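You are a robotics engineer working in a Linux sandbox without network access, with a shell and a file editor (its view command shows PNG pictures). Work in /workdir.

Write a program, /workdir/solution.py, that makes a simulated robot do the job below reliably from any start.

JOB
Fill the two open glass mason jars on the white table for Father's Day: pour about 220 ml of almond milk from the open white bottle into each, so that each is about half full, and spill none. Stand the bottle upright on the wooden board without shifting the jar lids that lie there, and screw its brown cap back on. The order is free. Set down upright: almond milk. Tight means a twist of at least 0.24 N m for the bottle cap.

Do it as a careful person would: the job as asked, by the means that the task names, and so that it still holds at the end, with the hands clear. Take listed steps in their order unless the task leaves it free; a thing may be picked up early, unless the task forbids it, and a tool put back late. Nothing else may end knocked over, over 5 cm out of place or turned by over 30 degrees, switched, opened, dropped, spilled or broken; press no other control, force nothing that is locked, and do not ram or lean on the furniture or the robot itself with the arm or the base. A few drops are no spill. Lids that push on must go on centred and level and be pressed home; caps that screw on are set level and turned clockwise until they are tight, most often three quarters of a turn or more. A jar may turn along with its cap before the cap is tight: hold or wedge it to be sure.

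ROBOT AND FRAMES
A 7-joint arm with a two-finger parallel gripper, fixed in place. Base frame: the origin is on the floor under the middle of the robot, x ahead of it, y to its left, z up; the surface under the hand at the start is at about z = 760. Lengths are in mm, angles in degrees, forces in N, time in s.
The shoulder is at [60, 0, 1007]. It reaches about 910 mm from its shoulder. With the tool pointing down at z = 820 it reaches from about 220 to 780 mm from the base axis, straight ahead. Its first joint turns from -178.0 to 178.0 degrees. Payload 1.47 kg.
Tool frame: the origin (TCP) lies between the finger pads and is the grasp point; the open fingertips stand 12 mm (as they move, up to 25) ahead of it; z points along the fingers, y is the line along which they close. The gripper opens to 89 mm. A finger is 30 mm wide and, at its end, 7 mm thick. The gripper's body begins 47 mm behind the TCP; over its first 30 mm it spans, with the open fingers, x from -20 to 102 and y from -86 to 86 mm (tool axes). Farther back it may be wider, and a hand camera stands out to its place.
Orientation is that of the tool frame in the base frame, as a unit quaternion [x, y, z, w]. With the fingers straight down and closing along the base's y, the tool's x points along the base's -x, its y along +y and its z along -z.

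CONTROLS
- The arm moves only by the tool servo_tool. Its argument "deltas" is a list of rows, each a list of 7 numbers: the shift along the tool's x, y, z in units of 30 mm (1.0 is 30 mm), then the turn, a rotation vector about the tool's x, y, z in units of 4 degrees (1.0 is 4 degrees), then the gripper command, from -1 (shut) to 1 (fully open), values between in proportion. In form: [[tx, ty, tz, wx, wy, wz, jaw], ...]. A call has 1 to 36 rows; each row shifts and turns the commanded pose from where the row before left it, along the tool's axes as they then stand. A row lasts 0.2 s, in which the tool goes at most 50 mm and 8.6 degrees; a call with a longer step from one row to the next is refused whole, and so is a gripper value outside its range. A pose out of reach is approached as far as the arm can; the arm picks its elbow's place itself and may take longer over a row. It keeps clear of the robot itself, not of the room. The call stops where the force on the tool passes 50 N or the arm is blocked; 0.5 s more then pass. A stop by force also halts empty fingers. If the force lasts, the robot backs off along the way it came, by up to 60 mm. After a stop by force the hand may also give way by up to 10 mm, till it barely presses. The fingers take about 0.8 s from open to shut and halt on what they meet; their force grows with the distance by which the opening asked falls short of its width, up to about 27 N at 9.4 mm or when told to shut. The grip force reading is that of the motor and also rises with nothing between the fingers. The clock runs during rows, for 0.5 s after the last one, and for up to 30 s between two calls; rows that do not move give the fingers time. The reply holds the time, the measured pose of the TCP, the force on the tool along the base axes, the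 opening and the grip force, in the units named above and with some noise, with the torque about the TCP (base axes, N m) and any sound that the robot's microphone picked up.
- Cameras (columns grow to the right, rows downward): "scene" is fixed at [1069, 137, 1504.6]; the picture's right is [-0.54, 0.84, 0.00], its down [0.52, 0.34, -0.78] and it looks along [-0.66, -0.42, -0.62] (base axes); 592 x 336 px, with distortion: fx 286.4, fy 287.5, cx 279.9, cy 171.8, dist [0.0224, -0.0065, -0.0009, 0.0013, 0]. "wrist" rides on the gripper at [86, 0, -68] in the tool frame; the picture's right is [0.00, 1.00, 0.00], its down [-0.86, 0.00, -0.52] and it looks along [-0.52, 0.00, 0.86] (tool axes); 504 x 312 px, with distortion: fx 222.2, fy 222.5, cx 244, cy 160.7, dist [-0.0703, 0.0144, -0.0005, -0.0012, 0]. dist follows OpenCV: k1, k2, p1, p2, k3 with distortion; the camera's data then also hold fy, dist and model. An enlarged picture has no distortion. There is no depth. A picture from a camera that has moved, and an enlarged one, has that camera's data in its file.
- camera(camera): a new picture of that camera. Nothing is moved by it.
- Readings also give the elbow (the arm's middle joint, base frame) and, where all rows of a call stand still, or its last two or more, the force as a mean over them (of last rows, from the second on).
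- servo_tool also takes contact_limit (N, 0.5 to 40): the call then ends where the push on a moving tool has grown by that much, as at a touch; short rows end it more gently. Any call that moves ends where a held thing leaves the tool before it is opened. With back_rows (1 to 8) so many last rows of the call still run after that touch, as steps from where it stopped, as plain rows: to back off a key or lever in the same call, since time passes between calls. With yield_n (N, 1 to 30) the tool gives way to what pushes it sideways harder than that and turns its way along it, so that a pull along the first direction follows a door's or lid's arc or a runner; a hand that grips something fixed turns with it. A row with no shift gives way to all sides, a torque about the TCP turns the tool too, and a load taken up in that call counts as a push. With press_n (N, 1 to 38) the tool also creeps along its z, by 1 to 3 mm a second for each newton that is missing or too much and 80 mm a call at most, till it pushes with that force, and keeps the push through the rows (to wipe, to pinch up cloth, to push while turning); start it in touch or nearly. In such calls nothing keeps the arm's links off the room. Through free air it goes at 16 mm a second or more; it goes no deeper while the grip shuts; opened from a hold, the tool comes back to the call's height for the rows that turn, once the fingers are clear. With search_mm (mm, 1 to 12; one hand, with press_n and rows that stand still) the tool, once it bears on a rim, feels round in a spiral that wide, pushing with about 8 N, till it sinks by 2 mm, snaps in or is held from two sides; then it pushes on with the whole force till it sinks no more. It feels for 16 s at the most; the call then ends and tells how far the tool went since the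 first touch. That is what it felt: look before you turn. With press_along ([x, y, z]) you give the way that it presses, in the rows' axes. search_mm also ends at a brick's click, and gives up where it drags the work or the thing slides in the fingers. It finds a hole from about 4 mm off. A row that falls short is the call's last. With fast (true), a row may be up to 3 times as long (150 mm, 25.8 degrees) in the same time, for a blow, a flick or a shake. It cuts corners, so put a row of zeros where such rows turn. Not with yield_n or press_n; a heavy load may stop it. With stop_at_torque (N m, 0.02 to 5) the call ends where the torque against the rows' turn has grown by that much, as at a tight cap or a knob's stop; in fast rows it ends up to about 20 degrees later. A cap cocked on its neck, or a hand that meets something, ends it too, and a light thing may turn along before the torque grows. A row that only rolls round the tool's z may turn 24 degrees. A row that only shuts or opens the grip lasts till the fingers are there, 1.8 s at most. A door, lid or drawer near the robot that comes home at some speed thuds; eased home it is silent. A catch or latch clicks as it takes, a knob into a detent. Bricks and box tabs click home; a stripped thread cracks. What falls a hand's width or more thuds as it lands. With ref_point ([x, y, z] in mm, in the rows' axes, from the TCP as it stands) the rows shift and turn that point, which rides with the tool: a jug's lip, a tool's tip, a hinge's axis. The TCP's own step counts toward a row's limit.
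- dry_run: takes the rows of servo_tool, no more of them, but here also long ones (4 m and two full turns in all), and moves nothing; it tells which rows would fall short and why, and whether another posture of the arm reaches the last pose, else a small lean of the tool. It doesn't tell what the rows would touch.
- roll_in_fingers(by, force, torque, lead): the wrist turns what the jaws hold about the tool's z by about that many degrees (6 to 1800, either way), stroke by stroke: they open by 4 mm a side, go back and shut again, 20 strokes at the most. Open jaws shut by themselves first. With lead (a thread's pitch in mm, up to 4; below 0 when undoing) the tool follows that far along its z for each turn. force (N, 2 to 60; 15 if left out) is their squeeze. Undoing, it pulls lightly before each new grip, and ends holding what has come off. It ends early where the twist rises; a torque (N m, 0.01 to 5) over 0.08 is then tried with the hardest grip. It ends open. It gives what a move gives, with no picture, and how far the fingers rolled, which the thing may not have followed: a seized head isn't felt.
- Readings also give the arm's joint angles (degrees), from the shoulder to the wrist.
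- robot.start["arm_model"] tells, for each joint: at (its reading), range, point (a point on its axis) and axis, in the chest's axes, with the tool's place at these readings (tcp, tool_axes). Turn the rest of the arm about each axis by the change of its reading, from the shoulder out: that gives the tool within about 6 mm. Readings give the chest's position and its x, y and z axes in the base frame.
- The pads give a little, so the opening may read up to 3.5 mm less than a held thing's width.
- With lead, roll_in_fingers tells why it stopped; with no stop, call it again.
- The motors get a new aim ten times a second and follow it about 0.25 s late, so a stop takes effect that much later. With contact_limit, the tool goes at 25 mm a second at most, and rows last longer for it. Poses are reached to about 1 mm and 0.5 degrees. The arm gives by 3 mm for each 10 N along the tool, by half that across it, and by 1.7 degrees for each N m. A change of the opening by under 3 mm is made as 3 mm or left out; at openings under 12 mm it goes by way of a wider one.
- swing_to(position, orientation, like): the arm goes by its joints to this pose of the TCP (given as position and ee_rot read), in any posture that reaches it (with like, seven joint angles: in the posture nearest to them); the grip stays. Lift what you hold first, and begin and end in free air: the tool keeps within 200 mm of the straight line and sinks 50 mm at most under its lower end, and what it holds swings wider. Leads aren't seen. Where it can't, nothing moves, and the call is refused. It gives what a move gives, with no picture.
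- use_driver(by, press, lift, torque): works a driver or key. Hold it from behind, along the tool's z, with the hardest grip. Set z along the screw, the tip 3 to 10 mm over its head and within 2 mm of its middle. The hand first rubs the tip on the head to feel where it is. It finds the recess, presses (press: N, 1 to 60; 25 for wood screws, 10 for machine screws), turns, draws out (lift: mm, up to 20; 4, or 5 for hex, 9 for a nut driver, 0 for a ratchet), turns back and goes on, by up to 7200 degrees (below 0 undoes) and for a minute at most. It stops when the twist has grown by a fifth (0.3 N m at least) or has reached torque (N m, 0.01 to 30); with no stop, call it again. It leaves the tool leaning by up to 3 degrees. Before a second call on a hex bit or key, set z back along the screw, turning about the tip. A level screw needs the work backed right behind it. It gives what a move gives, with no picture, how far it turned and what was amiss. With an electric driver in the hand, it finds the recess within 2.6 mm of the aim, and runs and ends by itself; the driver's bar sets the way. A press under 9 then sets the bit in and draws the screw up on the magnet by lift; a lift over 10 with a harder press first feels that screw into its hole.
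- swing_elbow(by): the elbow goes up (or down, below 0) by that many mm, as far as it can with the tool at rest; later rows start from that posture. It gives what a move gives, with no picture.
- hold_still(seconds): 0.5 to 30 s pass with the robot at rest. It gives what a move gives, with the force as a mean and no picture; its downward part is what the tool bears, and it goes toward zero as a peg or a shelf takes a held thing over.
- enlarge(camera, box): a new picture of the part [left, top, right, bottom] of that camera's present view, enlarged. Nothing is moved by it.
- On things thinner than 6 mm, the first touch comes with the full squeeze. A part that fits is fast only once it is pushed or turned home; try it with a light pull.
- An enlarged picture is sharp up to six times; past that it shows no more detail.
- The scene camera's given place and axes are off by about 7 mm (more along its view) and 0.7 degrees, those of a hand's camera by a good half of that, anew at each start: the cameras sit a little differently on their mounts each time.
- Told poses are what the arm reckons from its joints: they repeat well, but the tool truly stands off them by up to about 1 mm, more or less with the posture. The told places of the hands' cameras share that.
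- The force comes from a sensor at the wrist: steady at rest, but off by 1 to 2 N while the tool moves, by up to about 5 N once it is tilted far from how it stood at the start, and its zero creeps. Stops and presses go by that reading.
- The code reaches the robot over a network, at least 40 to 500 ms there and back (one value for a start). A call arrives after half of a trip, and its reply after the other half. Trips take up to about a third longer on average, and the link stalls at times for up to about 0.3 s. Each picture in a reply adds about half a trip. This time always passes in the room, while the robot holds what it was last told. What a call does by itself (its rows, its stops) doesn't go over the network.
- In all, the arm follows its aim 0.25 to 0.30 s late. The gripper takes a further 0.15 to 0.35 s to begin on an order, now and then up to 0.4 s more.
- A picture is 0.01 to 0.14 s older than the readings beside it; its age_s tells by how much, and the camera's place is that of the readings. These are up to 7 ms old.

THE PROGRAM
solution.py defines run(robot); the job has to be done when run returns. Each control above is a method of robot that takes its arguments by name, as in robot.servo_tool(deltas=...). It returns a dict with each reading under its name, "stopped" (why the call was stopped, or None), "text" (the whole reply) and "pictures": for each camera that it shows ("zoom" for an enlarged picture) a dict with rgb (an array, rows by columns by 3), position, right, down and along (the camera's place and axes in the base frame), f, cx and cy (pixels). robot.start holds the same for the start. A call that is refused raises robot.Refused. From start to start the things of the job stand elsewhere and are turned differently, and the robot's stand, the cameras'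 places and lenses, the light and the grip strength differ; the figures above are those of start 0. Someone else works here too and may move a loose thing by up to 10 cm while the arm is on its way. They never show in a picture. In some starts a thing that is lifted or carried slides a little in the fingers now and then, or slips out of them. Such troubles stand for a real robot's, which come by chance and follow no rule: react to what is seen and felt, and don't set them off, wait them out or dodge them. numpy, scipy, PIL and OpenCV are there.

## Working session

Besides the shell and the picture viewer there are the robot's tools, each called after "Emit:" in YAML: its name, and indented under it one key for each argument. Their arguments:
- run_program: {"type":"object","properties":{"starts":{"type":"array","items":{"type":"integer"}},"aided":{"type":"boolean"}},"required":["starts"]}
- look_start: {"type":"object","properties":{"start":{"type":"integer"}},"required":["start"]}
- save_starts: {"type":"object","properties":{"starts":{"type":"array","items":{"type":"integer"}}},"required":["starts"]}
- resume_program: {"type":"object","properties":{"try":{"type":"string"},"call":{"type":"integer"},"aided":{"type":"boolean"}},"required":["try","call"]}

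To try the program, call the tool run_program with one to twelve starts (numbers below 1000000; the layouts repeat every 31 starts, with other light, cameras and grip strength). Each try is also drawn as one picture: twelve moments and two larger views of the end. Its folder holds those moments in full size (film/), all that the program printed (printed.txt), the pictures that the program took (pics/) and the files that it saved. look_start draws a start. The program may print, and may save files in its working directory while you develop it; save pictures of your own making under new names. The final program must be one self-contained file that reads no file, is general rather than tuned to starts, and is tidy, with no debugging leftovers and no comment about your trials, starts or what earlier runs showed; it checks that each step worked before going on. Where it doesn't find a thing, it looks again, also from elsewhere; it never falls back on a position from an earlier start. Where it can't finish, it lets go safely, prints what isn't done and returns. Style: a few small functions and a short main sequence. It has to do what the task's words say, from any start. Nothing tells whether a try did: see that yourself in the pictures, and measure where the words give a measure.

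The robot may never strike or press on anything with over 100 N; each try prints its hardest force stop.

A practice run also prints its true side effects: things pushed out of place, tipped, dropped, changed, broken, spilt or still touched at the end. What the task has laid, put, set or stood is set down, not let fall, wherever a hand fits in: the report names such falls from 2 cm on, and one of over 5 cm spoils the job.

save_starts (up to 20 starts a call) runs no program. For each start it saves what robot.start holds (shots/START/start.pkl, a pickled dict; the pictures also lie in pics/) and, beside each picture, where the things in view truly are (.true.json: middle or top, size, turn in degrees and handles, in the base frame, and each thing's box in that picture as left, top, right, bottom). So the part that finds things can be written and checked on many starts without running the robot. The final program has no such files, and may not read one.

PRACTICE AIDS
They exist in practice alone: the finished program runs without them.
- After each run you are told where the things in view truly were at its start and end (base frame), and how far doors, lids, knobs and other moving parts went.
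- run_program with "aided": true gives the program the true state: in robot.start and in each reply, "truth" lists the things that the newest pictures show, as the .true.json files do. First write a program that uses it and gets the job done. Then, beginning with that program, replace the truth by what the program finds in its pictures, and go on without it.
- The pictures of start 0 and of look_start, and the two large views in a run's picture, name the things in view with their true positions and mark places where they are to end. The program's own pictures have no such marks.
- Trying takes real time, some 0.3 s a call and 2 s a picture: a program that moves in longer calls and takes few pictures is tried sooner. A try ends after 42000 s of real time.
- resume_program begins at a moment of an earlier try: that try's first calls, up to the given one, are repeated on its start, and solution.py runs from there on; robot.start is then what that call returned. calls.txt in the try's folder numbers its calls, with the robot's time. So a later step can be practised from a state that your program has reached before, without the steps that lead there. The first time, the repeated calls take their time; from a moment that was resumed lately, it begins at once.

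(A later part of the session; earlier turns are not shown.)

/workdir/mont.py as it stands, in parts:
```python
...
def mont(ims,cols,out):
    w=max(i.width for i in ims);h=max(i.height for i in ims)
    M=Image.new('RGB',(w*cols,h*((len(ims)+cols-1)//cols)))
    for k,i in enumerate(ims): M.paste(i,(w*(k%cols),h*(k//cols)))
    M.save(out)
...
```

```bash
        self.axes = np.array([picture["right"], picture["down"], picture["along"]])
        self.origin = picture["position"] + mount @ self.axes
        self.hidden = np.zeros(self.rgb.shape[:2], np.float32)

    def pixel(self, local):
        camera = self.camera
        x, y = (np.clip(local[..., i] / np.maximum(local[..., 2], 1.0), -2, 2) for i in (0, 1))
        k1, k2, p1, p2, k3 = camera.get("dist", np.zeros(5))
        r2 = x * x + y * y
        gain = 1 + r2 * (k1 + r2 * (k2 + r2 * k3))
        u = camera["cx"] + camera["f"] * (x * gain + 2 * p1 * x * y + p2 * (r2 + 2 * x * x))
        v = camera["cy"] + camera.get("fy", camera["f"]) * (y * gain + 2 * p2 * x * y + p1 * (r2 + 2 * y * y))
        return np.float32(u), np.float32(v)

    def project(self, points):
        return self.pixel((points - self.origin) @ self.axes.T)

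    def on_plane(self, image, grid, z):
        """The image laid on a level grid at height z, and where that grid is in view."""
        u, v = self.project(np.dstack([grid, np.full(grid.shape[:2], z)]))
        seen = cv2.remap(self.hidden, u, v, cv2.INTER_LINEAR, borderValue=1.0) == 0
        return cv2.remap(image, u, v, cv2.INTER_CUBIC, borderMode=cv2.BORDER_REPLICATE), seen

    def log_gray(self):
        return np.log(self.rgb.mean(2) + 0.1)

    def brown(self):
        r, g, b = np.moveaxis(self.rgb, 2, 0)
        return np.clip(np.log(r / b) / 0.35 - 1, 0, 1) * (r > g) * (g > 0.9 * b)

    def pale(self):
        return np.float32((self.rgb.min(2) > 0.55) & (self.rgb.max(2) < 1.3 * self.rgb.min(2)))


def camera_mount(view, fingers):
    """The camera's offset on its mount, from where the open fingers show in a mask of fourfold resolution."""
    edge = (ndimage.distance_transform_edt(~fingers) - ndimage.distance_transform_edt(fingers)) / 4
    outline = (np.vstack([FINGER_OUTLINE, FINGER_OUTLINE * [1, -1, 1]]) - CAMERA_PLACE) @ CAMERA_AXES.T

    def misfit(mount):
        u, v = view.pixel(outline - mount)
        return ndimage.map_coordinates(edge, [4.0 * v + 1.5, 4.0 * u + 1.5], order=1, mode="nearest")

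    guesses = np.mgrid[-8:9:2, -8:9:2, -8:9:2].reshape(3, -1).T
    guess = min(guesses, key=lambda mount: np.minimum(np.abs(misfit(mount)), 4).sum())
    return least_squares(lambda m: misfit(m - 20), guess + 20.0, loss="soft_l1", f_scale=0.5, diff_step=0.005).x - 20


def make_grid(centre, half, step):
    ticks = np.arange(-half, half + step / 2, step)
    return np.dstack(np.meshgrid(centre[0] + ticks, centre[1] + ticks))


def grid_step(grid):
    return grid[0, 1, 0] - grid[0, 0, 0]


def merged(views, grid, z, measure):
    """The mean of a measure over the views, favouring those that look steeply down."""
    total, weights = 0, 1e-9
    for view in views:
        value, seen = measure(view)
        weight = seen / (1 + (distance(grid, view.origin[:2]) / (view.origin[2] - z)) ** 2) ** 2
        total, weights = total + weight * value, weights + weight
    return total / weights


def plan_view(views, grid, z, image):
    return merged(views, grid, z, lambda view: view.on_plane(image(view), grid, z))


def ring_kernel(radius, width, step):
    offsets = make_grid((0, 0), step * np.ceil((radius + 2 * width) / step), step) @ [1, 1j]
    weight = np.exp(-((np.abs(offsets) - radius) / width) ** 2)
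    return weight / weight.sum(), np.angle(offsets)


def ring_score(views, grid, rings):
    """How well edges follow these level rings (z, radius) round each grid point, judged by the weaker sectors."""
    def edges(view, z):
        gray, seen = view.on_plane(view.log_gray(), grid, z)
        rise_y, rise_x = np.gradient(cv2.GaussianBlur(gray, (0, 0), 0.6))
        slope = rise_x + 1j * rise_y
        grain = 2.5 * np.median(np.abs(slope[seen])) if seen.any() else 0
        return slope ** 2 / (np.abs(slope) ** 2 + grain ** 2 + 1e-9), seen

    sectors = 0
    for z, radius in rings:
        field = merged(views, grid, z, lambda view: edges(view, z))
        weight, angle = ring_kernel(radius, max(grid_step(grid), 1.0), grid_step(grid))
        parts = [weight * np.maximum(np.cos(angle - k * np.pi / 4) - 0.7, 0) for k in range(8)]
        sectors += np.array([fftconvolve(field, p / p.sum() * np.exp(-2j * angle), "same").real for p in parts])
    return np.sort(sectors, axis=0)[:5].mean(0) / len(rings)


def jar_score(views, grid):
    return ring_score(views, grid, [(JAR_RIM, 31.3), (JAR_RIM, 31.3), (JAR_RIM - 16, 28.3), (JAR_RIM - 27, 36.5)])


def mouth_score(views, grid):
    return ring_score(views, grid, [(TABLE + BOTTLE_HEIGHT, 18.5)])


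def cap_score(views, grid, top=TABLE + CAP_HEIGHT):
    brown = plan_view(views, grid, top - 3, View.brown)
    inside, around = (fftconvolve(brown, ring_kernel(*ring, grid_step(grid))[0], "same") for ring in ((0, 14), (42, 7)))
    return (inside - 2 * around + ring_score(views, grid, [(top, CAP_RADIUS)])) / 2


def capped_score(views, grid):
    return cap_score(views, grid, TABLE + CAPPED_HEIGHT)


Kind = namedtuple("Kind", "name top radius score enough")
JAR = Kind("jar", JAR_RIM, 60, jar_score, 0.2)
OPEN_BOTTLE = Kind("bottle", TABLE + BOTTLE_HEIGHT, 30, mouth_score, 0.4)
CAPPED_BOTTLE = Kind("bottle", TABLE + CAPPED_HEIGHT, 45, capped_score, 0.35)
CAP = Kind("cap", TABLE + CAP_HEIGHT, 45, cap_score, 0.5)


def peak(score, grid):
    best = np.unravel_index(np.argmax(score), score.shape)
    weight = (score > score[best] - 0.1 * abs(score[best]) - 1e-9) & (distance(grid, grid[best]) < 5 * grid_step(grid))
    return grid[weight].mean(0), score[best]


def apart(grid, places, gap):
    return np.all([distance(grid, place) > gap for place in places], axis=0) | np.zeros(grid.shape[:2], bool)


def largest(mask):
    labels, count = ndimage.label(mask)
    return labels == 1 + np.argmax(np.bincount(labels.ravel(), minlength=2)[1:])


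class Eye:
    """Finds things with the wrist camera."""

    def __init__(self, hand):
        self.hand, self.robot = hand, hand.robot
        self.grid = make_grid(polar(-20, 220), 800, 2.5)
        self.white = self.mount = self.fingers = self.views = self.table = None

    def picture(self):
        return self.robot.camera(camera="wrist")["pictures"]["wrist"]

    def view(self, picture):
        view = View(picture, self.white, self.mount)
        if self.hand.opening == FULL_OPENING and "dist" in picture:
            view.hidden = self.fingers
        return view

    def calibrate(self, pictures):
        pixels = np.concatenate([picture["rgb"].reshape(-1, 3) for picture in pictures])
        self.white = np.median(pixels[pixels.mean(1) >= np.percentile(pixels.mean(1), 60)], axis=0)
        brightest = np.max([picture["rgb"].mean(2) for picture in pictures], axis=0)
        dark = cv2.resize(brightest, None, fx=4, fy=4, interpolation=cv2.INTER_CUBIC) < 0.58 * np.median(brightest[170:230])
        self.mount = camera_mount(View(pictures[0], self.white), dark)
        self.fingers = cv2.dilate(np.float32(dark[::4, ::4]), np.ones((5, 5)))

    def survey(self, offset=0):
        """Sweeps over the table, near and far, with the hand open."""
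        stations = [(angle + offset, 360, 1200) for angle in range(-85, 41, 25)]
        stations += [(angle + offset, 530, 1130) for angle in range(45, -96, -20)]
        pictures = []
        for angle, reach, z in stations:
            self.hand.travel(down_pose(polar(angle, reach), z))
            pictures.append(self.picture())
        if self.mount is None:
            self.calibrate(pictures)
        self.views = [self.view(picture) for picture in pictures]
        pale = largest(ndimage.binary_opening(plan_view(self.views, self.grid, TABLE, View.pale) > 0.5, iterations=4))
        hull = cv2.convexHull(cv2.findNonZero(np.uint8(pale)))
        self.table = cv2.fillConvexPoly(np.zeros(pale.shape, np.uint8), hull, 1) > 0

    def close_look(self, kind, guess, view):
        """Measures a thing near the guess in an enlarged picture."""
        u, v = view.project(np.array([[*p, kind.top] for p in make_grid(guess, kind.radius + 15, 5).reshape(-1, 2)]))
        box = np.clip([u.min(), v.min(), u.max(), v.max()], 0, view.rgb.shape[1::-1] * 2).astype(int)
        if (box[2:] - box[:2]).min() < 16:
            return None
        zoom = self.view(self.robot.enlarge(camera="wrist", box=box.tolist())["pictures"]["zoom"])
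        grid = make_grid(guess, kind.radius + 15, 0.5)
        place, score = peak(np.where(distance(grid, guess) < 18, kind.score([zoom], grid), -1), grid)
        return place if score > kind.enough and distance(place, guess) < 16 else None

    def find(self, kind, guess, others=()):
        """Looks for a thing from where the hand is: at the guess, then round about it. None if it isn't seen."""
        view = self.view(self.picture())
        place = self.close_look(kind, guess, view)
        if place is None:
            grid = make_grid(guess, 170, 1.5)
            near = (distance(grid, guess) < 130) & apart(grid, others, 60)
            place = self.close_look(kind, peak(np.where(near, kind.score([view], grid), -1), grid)[0], view)
        return place

    def visit(self, kind, guess, others=()):
        """Looks for a thing from above."""
        reach = np.clip(distance(guess, SHOULDER) - 40, 300, 570)
        self.hand.travel(down_pose(polar(bearing(guess), reach), HOVER_Z + 15))
        return self.find(kind, guess, others)

    def search(self, kind, count=1, others=()):
        """Visits the likeliest places of the survey until so many things are found; surveys again if need be."""
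        found = []
        for offset in (0, 12):
            if offset:
                self.survey(offset)
            score = kind.score(self.views, self.grid)
            wooden = ndimage.binary_dilation(self.board(self.views, self.grid), iterations=4)
            likely = self.table & ~wooden & (np.abs(distance(self.grid, SHOULDER) - 560) < 330)
            for _ in range(count + 4):
                likely &= apart(self.grid, [*others, *found], 60)
                guess = peak(np.where(likely, score, -1), self.grid)[0]
                likely &= apart(self.grid, [guess], 60)
                place = self.visit(kind, guess, [*others, *found])
                found += [] if place is None else [place]
                if len(found) == count:
                    return found
        raise Trouble(f"no {kind.name} is to be seen")

    def search_again(self, kind, guess, others=()):
        """Finds a thing that isn't where it was."""
        place = self.visit(kind, guess, others)
        if place is None:
            self.survey()
            place = self.search(kind, others=others)[0]
        return place

    def board(self, views, grid):
        """The bare wood of the board."""
        wood = (plan_view(views, grid, BOARD, View.brown) > 0.5) & ndimage.binary_erosion(self.table, iterations=8)
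        return ndimage.binary_closing(largest(ndimage.binary_opening(wood, iterations=2)), iterations=3)

    def board_spot(self):
        """Looks at the board afresh for the place that lies farthest from its edges and from what is on it."""
        views = self.views
        for again in (True, False):
            room = ndimage.distance_transform_edt(self.board(views, self.grid)) * grid_step(self.grid)
            spot = peak(room - 0.1 * distance(self.grid, SHOULDER) + 100 * (room > 0), self.grid)[0]
            if again:
                self.hand.travel(down_pose(polar(bearing(spot), 530), 1150))
                views = [self.view(self.picture())]
        if room.max() < 60:
            raise Trouble("there is no free place on the board")
        return spot

    def table_spots(self, cap, jars):
        """Bare places on the table where the bottle can be capped from above, the roomiest first."""
        gray = plan_view(self.views, self.grid, TABLE, View.log_gray)
        bare = (plan_view(self.views, self.grid, TABLE, View.pale) > 0.7) & (ndimage.gaussian_gradient_magnitude(gray, 1) < 0.03)
        room = ndimage.distance_transform_edt(bare & self.table) * grid_step(self.grid)
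        reach = distance(self.grid, SHOULDER)
        score = np.minimum(room, 100) - np.abs(reach - 460) / 10
        free = (room > 55) & (np.abs(reach - 470) < 110) & apart(self.grid, [cap], 170) & apart(self.grid, jars, 130)
        while free.any():
            spot = self.grid.reshape(-1, 2)[np.argmax(np.where(free, score, -1))]
            free &= apart(self.grid, [spot], 40)
            yield spot


# Pouring

TILTS = np.arange(40.0, 116.0)


def kept_volume(tilt):
    """How much stays in the bottle at this tilt."""
    z = np.arange(0.5, BOTTLE_HEIGHT)
    radius = np.interp(z, *BOTTLE_PROFILE) - 1
    level = np.clip(((BOTTLE_HEIGHT - z) / np.tan(np.radians(tilt)) - radius[-1]) / radius, -1, 1)
    return (radius ** 2 * (np.pi / 2 + np.arcsin(level) + level * np.sqrt(1 - level ** 2))).sum() / 1000


KEPT = np.array([kept_volume(tilt) for tilt in TILTS])


class Flow:
    """Tracks the milk in the bottle. It runs the faster, the more of it stands above the lip;
    many guesses at that law are run alongside the pour and weighted by how they fit the loads."""

    def __init__(self, volume, time):
        draw = np.random.default_rng(0).standard_normal((4, 8000))
        self.volume = volume + 45 * draw[0]
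        self.rate, self.power, self.scale = 25 * np.exp(0.25 * draw[1]), 1.3 + 0.1 * draw[2], 0.94 + 0.04 * draw[3]
        self.poured, self.misfit, self.errors = np.zeros(8000), np.zeros(8000), []
        self.time, self.tilts = time, [(time, 0.0)]

    def speed(self, tilt):
        excess = self.scale * (self.volume - np.interp(tilt, TILTS, KEPT)) - self.poured
        return self.rate * (np.maximum(excess, 0) / 100) ** self.power

    def run_to(self, time):
        while self.time < time:
            self.time += 0.05
            self.poured += 0.05 * self.speed(np.interp(self.time, *np.transpose(self.tilts)))

    def tilted(self, start, end, tilt):
        """Notes a move, which gives the following loads a new common error."""
        self.tilts += [(start, self.tilts[-1][1]), (end, tilt)]
        self.misfit, self.errors = self.total_misfit(), []

    def weighed(self, time, loss):
        self.run_to(time)
        self.errors.append(loss - MILK_WEIGHT * self.poured)

    def total_misfit(self):
        if not self.errors:
            return self.misfit
        return self.misfit + len(self.errors) * np.var(self.errors, 0) / 0.035 ** 2 + (np.mean(self.errors, 0) / 0.16) ** 2

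    def mean(self, values):
        misfit = self.total_misfit()
        return np.average(values, weights=np.exp((misfit.min() - misfit) / 2))

    def tilt_for(self, excess):
        """The tilt at which so much stands above the lip."""
        return np.interp(self.mean((self.poured + excess) / self.scale - self.volume), -KEPT, TILTS)


def pour_pose(jar, jars, slant, tilt):
    """The bottle rolled by tilt, its lip just short of the jar's middle and as low as jars and clutter allow."""
    upright = side_pose(jar, JAR_RIM + 18, slant)
    axes = upright[:3, :3] @ turn(UP, tilt)
    lip = [BOTTLE_HEIGHT - BOTTLE_GRASP, BOTTLE_PROFILE[1, -1], 0]
    tool = pose(axes, upright[:3, 3] - 8 * upright[:3, 1] - axes @ lip)
    balls = placed(np.vstack([HAND_BALLS, BOTTLE_BALLS]), tool) + [0, 0, 0, 8]
    beside, above = gaps(balls, np.vstack([jar_columns(jars), [*jar, TABLE + 42, 1000]]))
    sunk = np.sqrt(np.maximum(balls[:, 3:] ** 2 - beside ** 2, 0)) - above
    return shifted(tool, UP * max(0, sunk[beside < balls[:, 3:]].max()))


def watch_pose(jar, jars, slant):
    """High up and drawn back, so that the camera sees the jar past the bottle."""
    tool = at_height(pour_pose(jar, jars, slant, 50), CARRY_Z)
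    return shifted(tool, -130 * tool[:3, 2])


def pour_slant(arm, jar, jars, onset):
    """The side from which the lip gets lowest over the jar with room for the arm."""
    def merit(slant):
        poses = [pour_pose(jar, jars, slant, tilt) for tilt in (onset - 12, onset, onset + 8, onset + 16)]
        others = jar_columns([other for other in jars if other is not jar])
        lift = poses[1][2, 3] - pour_pose(jar, [jar], slant, onset)[2, 3]
        return min(ease(arm, [*poses, watch_pose(jar, jars, slant)], others), 45) - 2 * lift - abs(slant - 70) / 20
    return max(SLANTS, key=merit)


def stream(hand, poses, flow, full_load, amount):
    """Tips the bottle briskly into a steady stream, keeps that up and tips it back when the amount is out."""
    def tip(start, end, wait=0):
        steps = np.linspace(start, end, int(abs(end - start) / 3.5) + 2)[1:]
        if hand.follow([hand.pose] * wait + [poses(tilt) for tilt in steps]):
            raise Trouble(f"the pour was stopped ({hand.reply['stopped']})")
        flow.tilted(hand.time - 0.23 - 0.2 * len(steps), hand.time - 0.23, end)
        return end

    before = hand.time
    hand.load()
    delay = max(hand.time - before - 1.0, 0)
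    tilt = flow.tilt_for(0) - 10
    flow.tilted(hand.time - 0.1, hand.time, tilt)
    deadline, readings = hand.time + 45, 2
    while hand.time < deadline:
        left, speed = amount - flow.mean(flow.poured), flow.mean(flow.speed(tilt))
        if left < speed * (2.4 + 2 * delay):
            break
        if speed < 13 and readings >= 2 and tilt < TILTS[-1] - 5:
            tilt, readings = tip(tilt, max(flow.tilt_for(np.clip(left + 20, 60, 105)), tilt + 0.7)), 0
        loss = full_load - hand.load()
        flow.weighed(hand.time - 0.35, loss)
        readings += 1
    wait = np.clip((left / max(0.85 * speed, 1) - 0.75 - delay) / 0.2, 0, 15)
    tip(tilt, tilt - 17, round(wait))
    flow.run_to(hand.time)


# The steps of the job

class Job:
    def __init__(self, robot):
        self.hand = Hand(robot)
        self.eye = Eye(self.hand)
        self.jars, self.bottle, self.cap, self.held = [], None, None, None
        self.tare = 0.0

    def look_round(self):
        self.eye.survey()
        self.jars = self.eye.search(JAR, 2)
        self.cap, = self.eye.search(CAP, others=self.jars)
        self.bottle, = self.eye.search(OPEN_BOTTLE, others=[*self.jars, self.cap])

    def take_bottle(self, kind):
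        """Comes down over the bottle's neck, checking its place on the way, and lifts it by its body."""
        hand = self.hand
        for _ in range(5):
            slant, room = best_slant(hand.arm, self.bottle, TABLE, self.jars)
            if room < 3:
                raise Trouble("there is no room for the hand at the bottle")
            hand.travel(at_height(grasp_pose(self.bottle, TABLE, slant), CARRY_Z + 20))
            if kind is OPEN_BOTTLE:
                self.tare = hand.weigh(4)
            if self.close_in(kind, slant):
                grasp = grasp_pose(self.bottle, TABLE, slant)
                if not hand.feel(grasp, speed=25, limit=8) and 70 < hand.grip(0) < 87:
                    self.held = kind
                    hand.rise(CARRY_Z, speed=100)
                    return
                hand.grip(FULL_OPENING)
                hand.rise(CARRY_Z + 20, speed=60)
        raise Trouble("the bottle could not be gripped")

    def close_in(self, kind, slant):
        """Measures the bottle's top twice while sinking toward it. False if it has been moved."""
        for z, slack in ((kind.top + 25, 15), (kind.top - 25, 6)):
            expected, self.bottle = self.bottle, self.eye.find(kind, self.bottle, self.jars)
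            if self.bottle is None or distance(self.bottle, expected) > slack:
                self.hand.rise(CARRY_Z + 20)
                if self.bottle is None:
                    self.bottle = self.eye.search_again(kind, expected, self.jars)
                return False
            self.hand.move(at_height(grasp_pose(self.bottle, TABLE, slant), z), speed=80)
        return True

    def face_jar(self, index, onset):
        """Brings the bottle near the jar and makes sure where that stands. Gives the slant to pour with."""
        for attempt in range(5):
            jar, other = self.jars[index], self.jars[1 - index]
            slant = pour_slant(self.hand.arm, jar, self.jars, onset)
            watch = watch_pose(jar, self.jars, slant)
            self.hand.move(shifted(watch, -25 * attempt * watch[:3, 2] + 15 * attempt * UP), speed=150, spin=25)
            load = self.hand.weigh()
            seen = self.eye.find(JAR, jar, [other])
            if seen is not None and distance(seen, jar) < 8:
                return slant, load
            if seen is not None:
                self.jars[index] = seen
        raise Trouble("the jar is not to be seen")

    def fill_jar(self, index):
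        hand, left = self.hand, PORTION
        volume = (hand.weigh(4) - self.tare - EMPTY_WEIGHT) / MILK_WEIGHT
        for _ in range(3):
            flow = Flow(volume, hand.time)
            onset = flow.tilt_for(0)
            slant, full_load = self.face_jar(index, onset)
            watch = hand.pose

            def poses(tilt):
                return pour_pose(self.jars[index], self.jars, slant, tilt)

            hand.move(at_height(poses(50), CARRY_Z), speed=120)
            hand.move(at_height(poses(onset - 10), CARRY_Z), spin=15)
            hand.move(poses(onset - 10), speed=80)
            stream(hand, poses, flow, full_load, left)
            hand.rise(CARRY_Z, speed=80)
            hand.move(watch, speed=120, spin=20)
            poured = (flow.mean(flow.poured) + (full_load - hand.weigh()) / MILK_WEIGHT) / 2
            volume, left = volume - poured, left - poured
            if left < 18:
                return
        raise Trouble(f"a jar is {left:.0f} ml short")

    def set_bottle(self, place, floor):
        """Lowers the bottle until it stands, lets go and draws back."""
        hand = self.hand
        slant, room = best_slant(hand.arm, place, floor, self.jars)
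        if room < 3:
            raise Trouble("there is no room to set the bottle down")
        grasp = grasp_pose(place, floor, slant)
        hand.move(at_height(grasp, CARRY_Z + 20), speed=150, spin=25)
        hand.move(shifted(grasp, 35 * UP), speed=100)
        if not hand.feel(shifted(grasp, -15 * UP)):
            raise Trouble("the bottle found nothing to stand on")
        hand.grip(FULL_OPENING)
        self.held, self.bottle = None, place
        hand.move(withdrawn(hand.pose), speed=40)
        hand.rise(CARRY_Z + 20)

    def park_bottle(self):
        for spot in self.eye.table_spots(self.cap, self.jars):
            if best_slant(self.hand.arm, spot, TABLE, self.jars)[1] > 25:
                return self.set_bottle(spot, TABLE)
        raise Trouble("there is no free place on the table")

    def take_cap(self):
        """Pinches the cap from two sides, which centres it under the tool, and lifts it."""
        hand, z = self.hand, TABLE + CAP_GRASP
        columns = np.vstack([jar_columns(self.jars), [*self.bottle, TABLE + BOTTLE_HEIGHT, 43]])
        for _ in range(5):
            wrist = max(range(-160, 71, 15), key=lambda w: min(40, ease(
                hand.arm, [down_pose(self.cap, z, w + more) for more in (0, 45, 90)], columns)) - w / 100)
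            hand.travel(down_pose(self.cap, HOVER_Z, wrist))
            if not self.reach_cap(wrist):
                continue
            hand.move(down_pose(self.cap, z + 20, wrist + 90))
            hand.grip(62)
            if not hand.feel(down_pose(self.cap, z, wrist + 90), speed=15, limit=5) and 40 < hand.grip(0) < 49:
                centre = hand.place
                hand.grip(62)
                hand.roll(-90)
                hand.move(down_pose(centre, z, wrist))
                if 40 < hand.grip(0) < 49:
                    self.held = CAP
                    hand.rise(HOVER_Z)
                    return
            hand.grip(FULL_OPENING)
        raise Trouble("the cap could not be gripped")

    def reach_cap(self, wrist):
        """Measures the cap twice while sinking toward it. False if it has been moved."""
        for z in (TABLE + 100, TABLE + 60):
            expected, self.cap = self.cap, self.eye.find(CAP, self.cap)
            if self.cap is None or distance(self.cap, expected) > 12:
                self.hand.rise(HOVER_Z)
                if self.cap is None:
                    self.cap = self.eye.search_again(CAP, expected, [self.bottle])
                return False
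            self.hand.move(down_pose(self.cap, z, wrist))
        return True

    def find_mouth(self):
        """Looks at the mouth from two opposite sides, so that the camera's errors cancel."""
        for _ in range(3):
            seen = []
            for wrist in (20, -160):
                above = down_pose(self.bottle, HOVER_Z, wrist)
                self.hand.roll(wrist - self.hand.reply["joint angles"][6] + 0.1)
                self.hand.move(shifted(above, -25 * above[:3, 0]))
                seen.append(self.eye.find(OPEN_BOTTLE, self.bottle, self.jars))
            found = [place for place in seen if place is not None]
            expected, self.bottle = self.bottle, found[-1] if found else self.bottle
            if len(found) == 2 and distance(*found) < 8 and distance(self.bottle, expected) < 20:
                self.bottle = np.mean(found, axis=0)
                return
        raise Trouble("the bottle's mouth is not to be seen")

    def seat_cap(self):
        """Sets the cap over the neck. It fits too closely to be aimed in, so it is leant,
        hooked round the neck with its low edge and then levelled."""
        hand = self.hand

        def cap_pose(lean, ahead, depth):
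            level = down_pose(self.bottle, rim - CAP_GRASP - depth, -160)
            axes = level[:3, :3] @ turn([0, 1, 0], lean)
            low_edge = level[:3, 3] + (ahead - CAP_BORE) * level[:3, 0]
            return pose(axes, low_edge - axes @ [-CAP_BORE, 0, CAP_GRASP])

        for _ in range(4):
            self.find_mouth()
            rim = TABLE + BOTTLE_HEIGHT + CAP_GRASP
            hand.move(cap_pose(0, 0, -12), speed=80)
            if hand.feel(cap_pose(0, 0, 17)) and hand.z > rim - 7:
                rim = hand.z
                hand.move(cap_pose(0, 0, -7), speed=20)
                hand.move(cap_pose(14, -5, -6), speed=40)
                hand.follow([cap_pose(14, -5, depth) for depth in np.linspace(-5, 3.5, 6)]
                            + [cap_pose(14, ahead, 4.5) for ahead in np.linspace(-4, 4, 8)]
                            + [cap_pose(lean, 4, 4.5) for lean in np.linspace(13, 0, 13)]
                            + [cap_pose(0, ahead, 5.5) for ahead in (3, 2, 1, 0.5)], contact_limit=4)
                if not hand.reply["stopped"]:
                    hand.feel(cap_pose(0, 0.5, 17))
            if hand.reply["stopped"] and 7 < rim - hand.z < 16:
                return
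            hand.move(shifted(hand.pose, 20 * UP), speed=25)
            hand.rise(HOVER_Z)
        raise Trouble("the cap does not go onto the neck")

    def run_cap_down(self):
        hand = self.hand
        hand.follow([hand.pose] * 4, press_n=10)
        hand.roll(315, spin=50, press_n=10, stop_at_torque=TIGHT_TWIST)
        hand.move(shifted(hand.pose, 4 * UP), speed=15)
        hand.grip(62)
        self.held, self.bottle = None, hand.place
        hand.rise(hand.z + 30, speed=50)

    def tighten_cap(self):
        """Turns the cap with the fingertips pressed on its top, so that the table's friction holds the bottle."""
        hand = self.hand
        for _ in range(4):
            hand.grip(FULL_OPENING)
            hand.rise(HOVER_Z)
            hand.roll(-160 - hand.reply["joint angles"][6])
            seen = self.eye.find(CAPPED_BOTTLE, self.bottle, self.jars)
            if seen is None:
                raise Trouble("the cap is not to be seen on the bottle")
            self.bottle = seen
            above = down_pose(self.bottle, TABLE + CAPPED_HEIGHT + 36, -160)
            hand.move(above, speed=80)
            hand.grip(26)
            if not hand.feel(shifted(above, -17 * UP)):
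                continue
            hand.follow([hand.pose] * 12, press_n=38)
            stopped = hand.roll(50, spin=15, press_n=38, stop_at_torque=TIGHT_TWIST)
            twist = hand.reply["moment"][2]
            hand.move(shifted(hand.pose, 35 * UP), speed=20)
            if (stopped and twist > 0.2) or twist > 0.3:
                hand.grip(FULL_OPENING)
                return
        raise Trouble("the cap does not get tight")

    def stand_bottle_on_board(self):
        spot = self.eye.board_spot()
        self.take_bottle(CAPPED_BOTTLE)
        self.set_bottle(spot, BOARD)


def run(robot):
    job = Job(robot)
    job.look_round()
    job.take_bottle(OPEN_BOTTLE)
    job.fill_jar(0)
    job.fill_jar(1)
    job.park_bottle()
    job.take_cap()
    job.seat_cap()
    job.run_cap_down()
    job.tighten_cap()
    job.stand_bottle_on_board()
E
cat > probe.py <<'E'


# ---- development probe
import functools, traceback
np.set_printoptions(precision=1,suppress=True,linewidth=200)
LOG=open('log.txt','w')
def log(*a): print(*a,file=LOG,flush=True)
R=[None]
def things():
    r=R[0].camera(camera='scene'); return r.get('truth')
def short(t): return [(o['name'][-6:],o['centre'],o['yaw'],o['tilt']) for o in t if 'milk' in o['name'] or o['name'] in('bottle cap','mason jar')] if t else ''
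def wrap(cls,name,after):
    f=getattr(cls,name)
    def g(self,*a,**k):
        out=f(self,*a,**k); after(self,out,*a,**k); return out
    setattr(cls,name,g)
def step(name):
    def after(job,out,*a,**k):
        h=job.hand; t=things() if 'truth' in R[0].start else None; log('==',name,h.time,h.pose[:3,3],'w',h.width,'bottle',job.bottle,'cap',job.cap,'jars',job.jars,'\n   T',short(t))
        if t and job.held is not None:
            for o in t:
                if ('milk' in o['name'] and job.held is not CAP) or (o['name']=='bottle cap' and job.held is CAP): log('   inhand',(o['centre']-h.pose[:3,3])@h.pose[:3,:3],o['tilt'],round(np.degrees(np.arccos(min(1,abs(h.pose[2,2 if job.held is CAP else 0])))),1))
    wrap(Job,name,after)
for n in 'look_round take_bottle face_jar fill_jar set_bottle take_cap find_mouth seat_cap run_cap_down tighten_cap'.split(): step(n)
_note=Hand.note
def note(self,reply):
    out=_note(self,reply); heard=[l for l in reply['text'].split('\n') if l.startswith('heard')]
    if out or heard: log('   stop',self.time,self.pose[:3,3],reply['force'],reply['moment'],self.width,(out or '')[:110],heard)
    return out
Hand.note=note
_peak=peak
def peak(score,grid):
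    p,s=_peak(score,grid); log('     peak',grid_step(grid).round(1),p,round(float(s),2)); return p,s
wrap(Eye,'close_look',lambda e,out,kind,guess,view: log('   look',kind.name,kind.top,guess,'->',out,'from',e.hand.pose[:3,3]))
wrap(Eye,'calibrate',lambda e,out,p: log('mount',e.mount,'white',e.white))
wrap(Hand,'weigh',lambda h,out,*a: log('   weigh',h.time,round(out,3)))
wrap(Hand,'roll',lambda h,out,*a,**k: log('   roll',a,k,h.time,h.pose[:3,3],h.reply['force'],h.reply['moment'],h.width) if k else 0)
wrap(Flow,'tilted',lambda f,out,s,e,t: log('   TILT %.2f %.2f %.2f'%(s,e,t)))
wrap(Flow,'weighed',lambda f,out,t,loss: log('   LOSS %.2f %.3f  poured %.0f speed %.1f'%(t,loss,f.mean(f.poured),f.mean(f.speed(f.tilts[-1][1])))))
_stream=stream
def stream(hand,poses,flow,full,amount):
    v0=flow.volume.mean(); log('   lip',(hand.pose@[122,19,0,1])[:3],'joints',hand.reply['joint angles']); _stream(hand,poses,flow,full,amount)
    log('   FLOW v0 %.0f -> %.0f rate %.1f power %.2f scale %.3f poured %.0f misfit %.1f'%(v0,flow.mean(flow.volume),flow.mean(flow.rate),flow.mean(flow.power),flow.mean(flow.scale),flow.mean(flow.poured),flow.total_misfit().min()))
_slant=pour_slant
def pour_slant(*a):
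    s=_slant(*a); log('   slant',s); return s
_run=run
def run(robot):
    R[0]=robot
    try: _run(robot)
    except Exception as e: log(traceback.format_exc()); print('FAILED',repr(e)[:200])
    if 'truth' in robot.start: log('END',short(things()))
E
cd .. && cat dev/main.py dev/probe.py > solution.py && python3 -c "import solution" && rm -f log.txt
```

```text
(no output)
```

Emit:
run_program:
  starts: [0,1]
  aided: true

```text
start 0: the program ran to its end; ended at 96 s after 86 calls; force stops 1, the hardest at 66 N; side effects: milk is still touched; picture: runs/018_start0/film.png
truly, at the start (base frame, mm): original almond milk bottle middle [154.0, -590.0, 871.0], turned 49.0 degrees; mason jar middle [334.0, -551.0, 821.0], turned -38.0 degrees; mason jar middle [483.0, -440.0, 821.0], turned -173.0 degrees; backing board top [728.0, -177.0, 793.0], turned -135.0 degrees; bottle cap middle [85.0, -438.0, 768.0], turned -135.0 degrees
truly, at the end (base frame, mm): original almond milk bottle middle [155.0, -590.0, 870.0], turned 49.0 degrees; mason jar middle [334.0, -551.0, 821.0], turned -38.0 degrees; mason jar middle [483.0, -440.0, 821.0], turned -173.0 degrees; backing board top [728.0, -177.0, 793.0], turned -135.0 degrees; centre punch middle [332.0, -682.0, 765.0], turned -60.0 degrees; clippers handle middle [433.0, -575.0, 765.0], turned to 20.0 degrees (shut 0.0, open 20.0); wire clippers middle [451.0, -608.0, 765.0], turned 25.0 degrees; bottle cap middle [85.0, -438.0, 768.0], turned -135.0 degrees; paper straw middle [549.0, -727.0, 858.0], turned 159.0 degrees; paper straw middle [573.0, -705.0, 859.0], turned 65.0 degrees; paper straw middle [573.0, -752.0, 859.0], turned -115.0 degrees; kitchen scale middle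 [272.0, -859.0, 769.0], turned -135.0 degrees; paper straw middle [597.0, -729.0, 858.0], turned -21.0 degrees; straw glass middle [573.0, -728.0, 813.0], turned -135.0 degrees
truly, parts that move: drill chuck turns from 0 (shut) to 360 (open) degrees: -0 at the start, -0 to -0 on the way, -0 at the end; clippers handle turns from 0 (shut) to 20 (open) degrees: 20 at the start, 20 to 20 on the way, 20 at the end; drill speed switch slides from 0 (shut) to 9 (open) mm: 0 at the start, 0 to 0 on the way, 0 at the end; kitchen scale tare button slides from 0 (shut) to 2 (open) mm: -0 at the start, -0 to -0 on the way, -0 at the end
FAILED Trouble('a move was stopped (stopped in row 5: the force on the tool passed its limit at 66 N (the readings are from after the stop); the commanded pose is now the measured one)')

start 1: the program ran to its end; ended at 169 s after 146 calls; force stops 0; side effects: none; picture: runs/018_start1/film.png
truly, at the start (base frame, mm): original almond milk bottle middle [448.0, -292.0, 871.0], turned -50.0 degrees; mason jar middle [448.0, -158.0, 821.0], turned -100.0 degrees; mason jar middle [454.0, 8.0, 821.0], turned 7.0 degrees; backing board top [590.0, 390.0, 793.0], turned -90.0 degrees
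truly, at the end (base frame, mm): original almond milk bottle middle [448.0, -292.0, 871.0], turned -50.0 degrees; mason jar middle [448.0, -158.0, 821.0], turned -100.0 degrees; mason jar middle [454.0, 8.0, 821.0], turned 7.0 degrees; backing board top [590.0, 390.0, 793.0], turned -90.0 degrees; bottle cap middle [320.0, -250.0, 768.0], turned -90.0 degrees; centre punch middle [666.0, -248.0, 765.0], turned -15.0 degrees; clippers handle middle [663.0, -100.0, 765.0], turned to 20.0 degrees (shut 0.0, open 20.0); kitchen scale tare button middle [664.0, -470.0, 779.0], slid to -0.0 (shut 0.0, open 2.0)
truly, parts that move: drill chuck turns from 0 (shut) to 360 (open) degrees: -0 at the start, -0 to -0 on the way, -0 at the end; drill speed switch slides from 0 (shut) to 9 (open) mm: 0 at the start, 0 to 0 on the way, 0 at the end; clippers handle turns from 0 (shut) to 20 (open) degrees: 20 at the start, 20 to 20 on the way, 20 at the end; kitchen scale tare button slides from 0 (shut) to 2 (open) mm: -0 at the start, -0 to -0 on the way, -0 at the end
FAILED Trouble('the bottle could not be gripped')
```

```bash
cd /workdir && cat runs/018_start0/log.txt | cut -c1-230
```

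```text
mount [-0.5 -3.   2.7] white [172. 184. 213.]
     peak 2.5 [ 484.2 -440.9] 0.29
     peak 0.5 [ 482.8 -439. ] 0.52
   look jar 882.0 [ 484.2 -440.9] -> [ 482.8 -439. ] from [ 454.9 -408.2 1091. ]
     peak 2.5 [ 333.  -551.5] 0.22
     peak 0.5 [ 334. -551.] 0.46
   look jar 882.0 [ 333.  -551.5] -> [ 334. -551.] from [ 312.  -512.  1090.3]
     peak 2.5 [  88. -439.] 0.76
     peak 0.5 [  85.9 -440.1] 0.68
   look cap 777.0 [  88. -439.] -> [  85.9 -440.1] from [  86.5 -398.  1090.1]
     peak 2.5 [ 155.1 -589.4] 0.58
     peak 0.5 [ 154.4 -589.9] 0.65
   look bottle 982.0 [ 155.1 -589.4] -> [ 154.4 -589.9] from [ 148.5 -550.2 1089.8]
== look_round 58.5 [ 148.5 -550.2 1089.8] w 88.8 bottle [ 154.4 -589.9] cap [  85.9 -440.1] jars [array([ 482.8, -439. ]), array([ 334., -551.])] 
   T [('bottle', [154.0, -590.0, 871.0], 49.0, 0), ('on jar', [334.0, -551.0, 821.0], -38.0, 0), ('on jar', [483.0, -440.0, 821.0], -173.0, 0), ('le cap', [85.0, -438.0, 768.0], -135.0, 0)]
   weigh 72.6 -0.242
     peak 0.5 [ 155.6 -589.6] 0.34
   look bottle 982.0 [ 154.4 -589.9] -> None from [ 151.9 -590.  1044.8]
     peak 1.5 [ 236.4 -564.2] 0.26
     peak 0.5 [ 236.1 -564.4] 0.44
   look bottle 982.0 [ 236.4 -564.2] -> [ 236.1 -564.4] from [ 151.9 -590.  1044.8]
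   weigh 83.2 -0.138
     peak 0.5 [ 246.3 -563.3] 0.07
   look bottle 982.0 [ 236.1 -564.4] -> None from [ 234.1 -564.9 1045.8]
     peak 1.5 [ 270.1 -558.9] 0.32
     peak 0.5 [ 269.6 -560.3] 0.47
   look bottle 982.0 [ 270.1 -558.9] -> [ 269.6 -560.3] from [ 234.1 -564.9 1045.8]
   weigh 92.6 -0.145
     peak 0.5 [ 282.8 -556.7] 0.41
   look bottle 982.0 [ 269.6 -560.3] -> [ 282.8 -556.7] from [ 267.9 -560.3 1045. ]
     peak 0.5 [ 278.7 -555.9] 0.42
   look bottle 982.0 [ 282.8 -556.7] -> [ 278.7 -555.9] from [ 279.2 -559.2 1024.6]
   stop 96.1 [ 277.4 -561.3 1020.8] [2.2, 1.4, 3.0] [-0.06, 0.36, -0.11] 88.8 stopped in row 5: the force on the tool passed its limit at 66 N (the readings are from after the stop); the c []
Traceback (most recent call last):
  File "solution.py", line 956, in run
    try: _run(robot)
         ~~~~^^^^^^^
  File "solution.py", line 898, in run
    job.take_bottle(OPEN_BOTTLE)
    ~~~~~~~~~~~~~~~^^^^^^^^^^^^^
  File "solution.py", line 921, in g
    out=f(self,*a,**k); after(self,out,*a,**k); return out
  File "solution.py", line 689, in take_bottle
    if self.close_in(kind, slant):
       ~~~~~~~~~~~~~^^^^^^^^^^^^^
  File "solution.py", line 708, in close_in
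    self.hand.move(at_height(grasp_pose(self.bottle, TABLE, slant), z), speed=80)
    ~~~~~~~~~~~~~~^^^^^^^^^^^^^^^^^^^^^^^^^^^^^^^^^^^^^^^^^^^^^^^^^^^^^^^^^^^^^^^
  File "solution.py", line 167, in move
    raise Trouble(f"a move was stopped ({self.reply['stopped']})")
<run_path>.Trouble: a move was stopped (stopped in row 5: the force on the tool passed its limit at 66 N (the readings are from after the stop); the commanded pose is now the measured one)

END [('bottle', [155.0, -590.0, 870.0], 49.0, 0), ('on jar', [334.0, -551.0, 821.0], -38.0, 0), ('on jar', [483.0, -440.0, 821.0], -173.0, 0), ('le cap', [85.0, -438.0, 768.0], -135.0, 0)]
```

```bash
cd /workdir && wc -l dev/main.py && cat mont.py lastp.py && ls runs/018_start0/pics/*.png | tail -24 | xargs -n1 basename | tr '\n' ' '; grep -v peak runs/018_start1/log.txt | cut -c1-200 | head -40; python3 - <<'E'
import glob,cv2
from mont import mont
f=sorted(glob.glob('runs/018_start0/pics/*.png'))[-14:-2]
mont([cv2.imread(x) for x in f],4,'/tmp/a.png')
E
```

```text
906 dev/main.py
import sys
from PIL import Image, ImageDraw
import pickle
def mont(ims,cols,out):
    w=max(i.width for i in ims);h=max(i.height for i in ims)
    M=Image.new('RGB',(w*cols,h*((len(ims)+cols-1)//cols)))
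    for k,i in enumerate(ims): M.paste(i,(w*(k%cols),h*(k//cols)))
    M.save(out)
if __name__=='__main__':
    for cam in ('scene','wrist'):
        for b in range(0,36,12):
            ims=[]
            for s in range(b,b+12):
                i=Image.fromarray(pickle.load(open(f'shots/{s}/start.pkl','rb'))['pictures'][cam]['rgb'])
                ImageDraw.Draw(i).text((5,5),str(s),fill=(255,255,0)); ims.append(i)
            mont(ims,3,f'/tmp/m_{cam}_{b}.png')
import sys,glob
from mont import mont
from PIL import Image
d=sorted(glob.glob('/workdir/runs/*'))[-1]
f=[x for x in sorted(glob.glob(d+'/pics/*.png')) if 'scene' not in x][-int(sys.argv[1]):]
mont([Image.open(x) for x in f],3,'/tmp/a.png')
028_wrist.png 031_wrist.png 033_wrist.png 035_wrist.png 038_wrist.png 039_zoom.png 041_wrist.png 042_zoom.png 045_wrist.png 046_zoom.png 048_wrist.png 049_zoom.png 050_scene.png 064_wrist.png 065_zoom.png 066_zoom.png 079_wrist.png 080_zoom.png 081_zoom.png 092_wrist.png 093_zoom.png 096_wrist.png 097_zoom.png 099_scene.png mount [ 2.7 -1.8  5.4] white [180. 193. 220.]
   look jar 882.0 [453.    7.3] -> [452.9   6.7] from [ 412.6    7.1 1087.9]
   look jar 882.0 [ 448.7 -158.3] -> [ 446.4 -158.2] from [ 411.4 -143.8 1090. ]
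   look cap 777.0 [ 318.9 -250.6] -> [ 319.  -251.6] from [ 290.1 -222.  1089.5]
   look bottle 982.0 [ 446.7 -292.7] -> [ 447.  -292.3] from [ 415.7 -268.8 1089.8]
== look_round 59.4 [ 415.7 -268.8 1089.8] w 88.8 bottle [ 447.  -292.3] cap [ 319.  -251.6] jars [array([452.9,   6.7]), array([ 446.4, -158.2])] 
   T [('bottle', [448.0, -292.0, 871.0], -50.0, 0), ('on jar', [448.0, -158.0, 821.0], -100.0, 0), ('on jar', [454.0, 8.0, 821.0], 7.0, 0), ('le cap', [320.0, -250.0, 768.0], -90.0, 0)]
   weigh 73.3 0.06
   look bottle 982.0 [ 447.  -292.3] -> None from [ 446.1 -294.  1044.6]
   look bottle 982.0 [ 438.  -248.3] -> None from [ 446.1 -294.  1044.6]
   look bottle 982.0 [ 447.  -292.3] -> [ 447.3 -292.6] from [ 413.9 -268.1 1089.4]
   weigh 95.8 0.125
   look bottle 982.0 [ 447.3 -292.6] -> None from [ 446.5 -294.1 1044.8]
   look bottle 982.0 [ 437.8 -236.1] -> None from [ 446.5 -294.1 1044.8]
   look bottle 982.0 [ 447.3 -292.6] -> [ 447.1 -291.9] from [ 414.2 -268.3 1090.6]
   weigh 118.1 0.223
   look bottle 982.0 [ 447.1 -291.9] -> None from [ 446.3 -292.9 1045.6]
   look bottle 982.0 [ 437.6 -234.7] -> None from [ 446.3 -292.9 1045.6]
   look bottle 982.0 [ 447.1 -291.9] -> [ 447.2 -292.2] from [ 415.  -268.4 1089.3]
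   weigh 138.4 0.03
   look bottle 982.0 [ 447.2 -292.2] -> None from [ 445.3 -293.5 1044.2]
   look bottle 982.0 [ 437.  -235.7] -> None from [ 445.3 -293.5 1044.2]
   look bottle 982.0 [ 447.2 -292.2] -> [ 447.1 -292.2] from [ 415.3 -268.2 1089.4]
   weigh 159.8 0.145
   look bottle 982.0 [ 447.1 -292.2] -> None from [ 446.1 -293.9 1044.6]
   look bottle 982.0 [ 437.6 -235.7] -> None from [ 446.1 -293.9 1044.6]
   look bottle 982.0 [ 447.1 -292.2] -> [ 447.3 -292.3] from [ 414.6 -268.3 1088.8]
Traceback (most recent call last):
  File "solution.py", line 956, in run
    try: _run(robot)
         ~~~~^^^^^^^
  File "solution.py", line 898, in run
    job.take_bottle(OPEN_BOTTLE)
    ~~~~~~~~~~~~~~~^^^^^^^^^^^^^
  File "solution.py", line 921, in g
    out=f(self,*a,**k); after(self,out,*a,**k); return out
  File "solution.py", line 697, in take_bottle
    raise Trouble("the bottle could not be gripped")
<run_path>.Trouble: the bottle could not be gripped
Traceback (most recent call last):
  File "<stdin>", line 4, in <module>
  File "/workdir/mont.py", line 5, in mont
    w=max(i.width for i in ims);h=max(i.height for i in ims)
  File "/workdir/mont.py", line 5, in <genexpr>
    w=max(i.width for i in ims);h=max(i.height for i in ims)
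          ^^^^^^^
AttributeError: 'numpy.ndarray' object has no attribute 'width'
```

View /tmp/a.png

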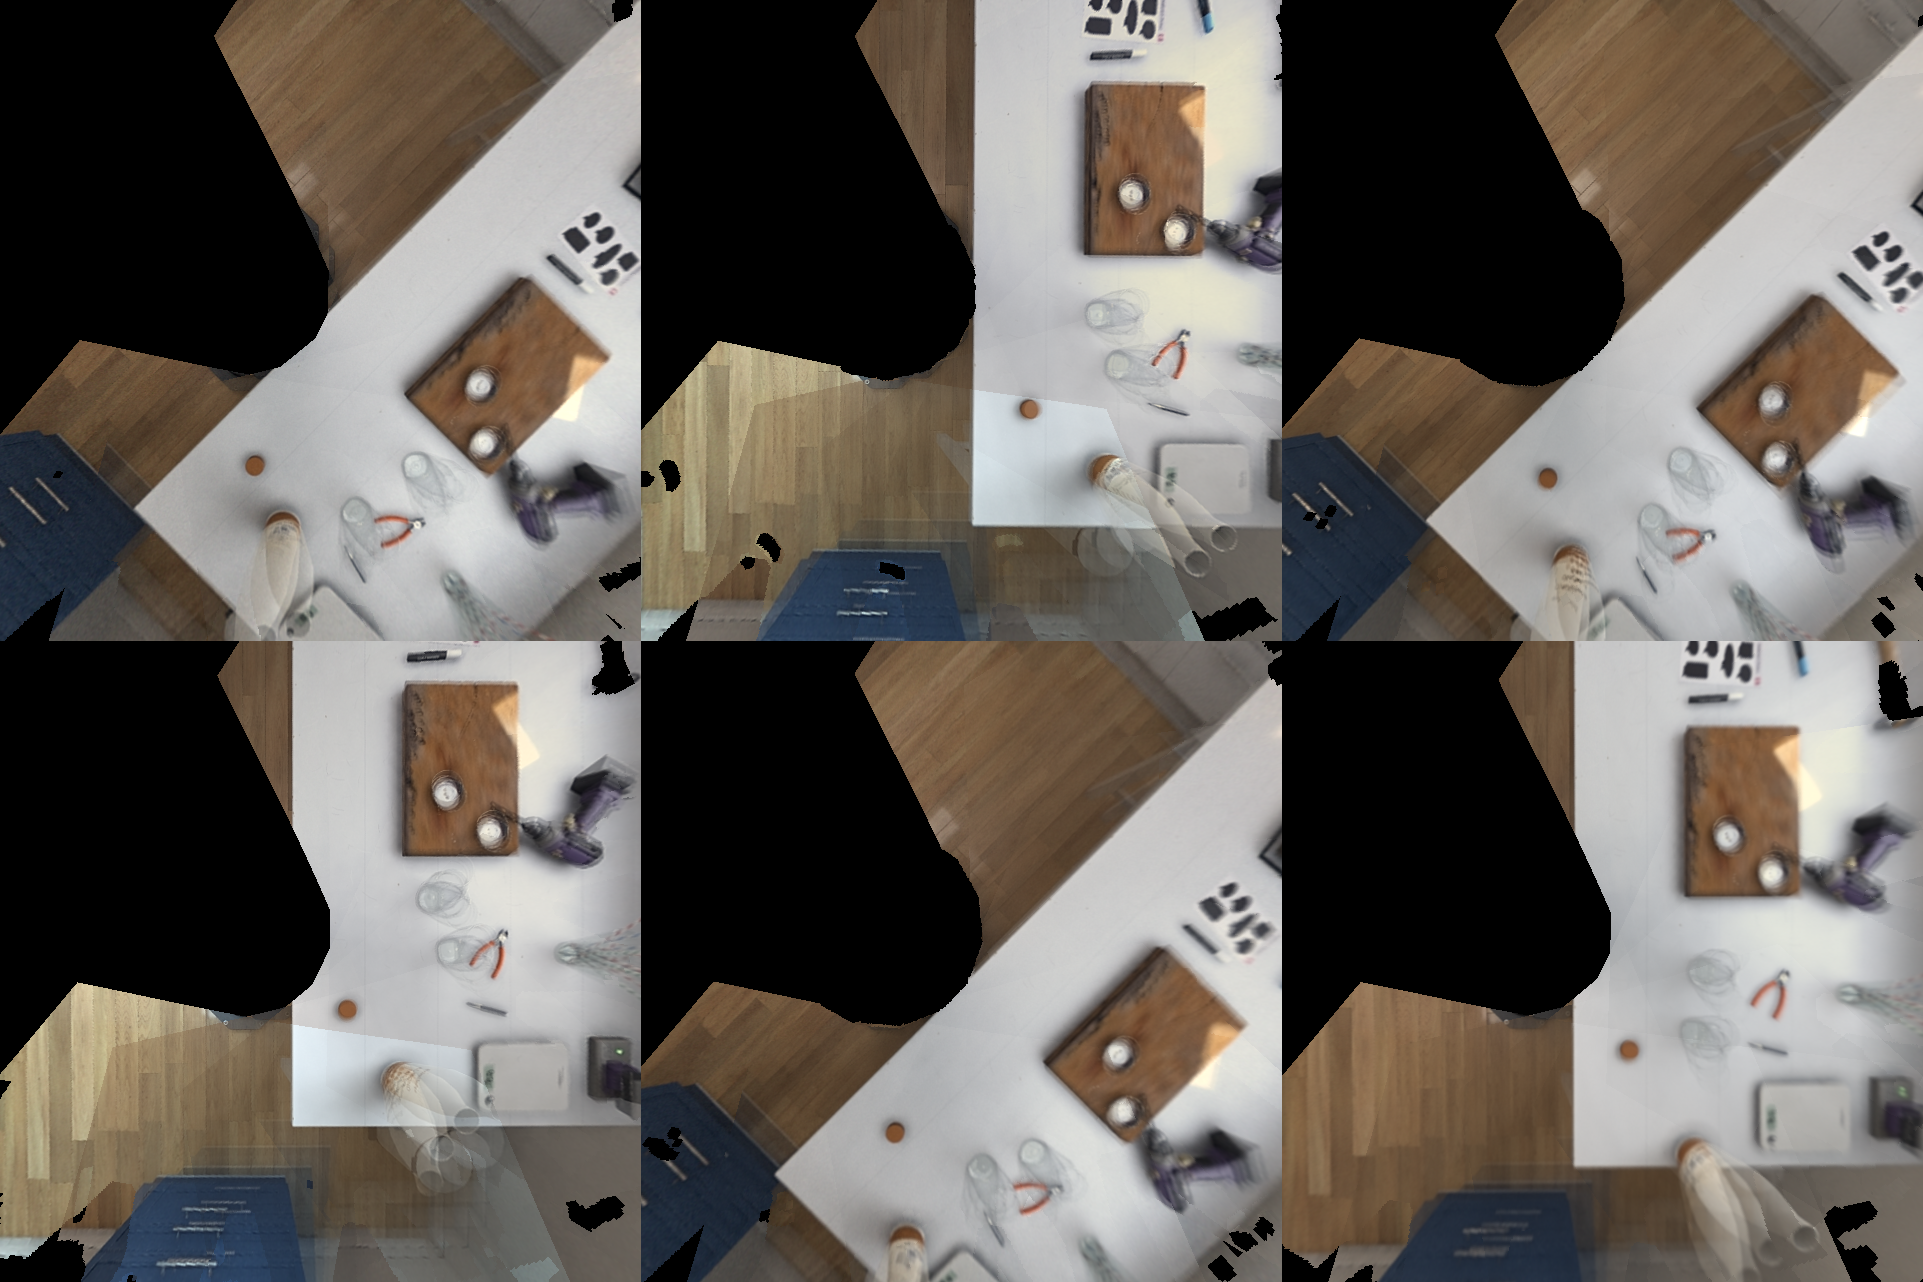

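```bash
cd /workdir && cat > pm.py <<'E'
import sys,glob
from mont import mont
from PIL import Image,ImageDraw
ims=[]
for a in sys.argv[2:]:
    r,n=a.split(':'); f=glob.glob(f'/workdir/runs/{r}/pics/{int(n):03d}_*.png')[0]; i=Image.open(f).convert('RGB'); i.thumbnail((400,330)); ImageDraw.Draw(i).text((3,3),a,fill=(255,255,0)); ims.append(i)
mont(ims,int(sys.argv[1]),'/tmp/a.png')
E
ls runs/018_start1/pics/*.png | sed -n 24,32p; python3 pm.py 4 018_start0:49 018_start0:64 018_start0:65 018_start0:66 018_start0:79 018_start0:81 018_start0:92 018_start0:93
```

```text
runs/018_start1/pics/049_zoom.png
runs/018_start1/pics/050_scene.png
runs/018_start1/pics/064_wrist.png
runs/018_start1/pics/065_zoom.png
runs/018_start1/pics/066_zoom.png
runs/018_start1/pics/073_wrist.png
runs/018_start1/pics/074_zoom.png
runs/018_start1/pics/089_wrist.png
runs/018_start1/pics/090_zoom.png
```

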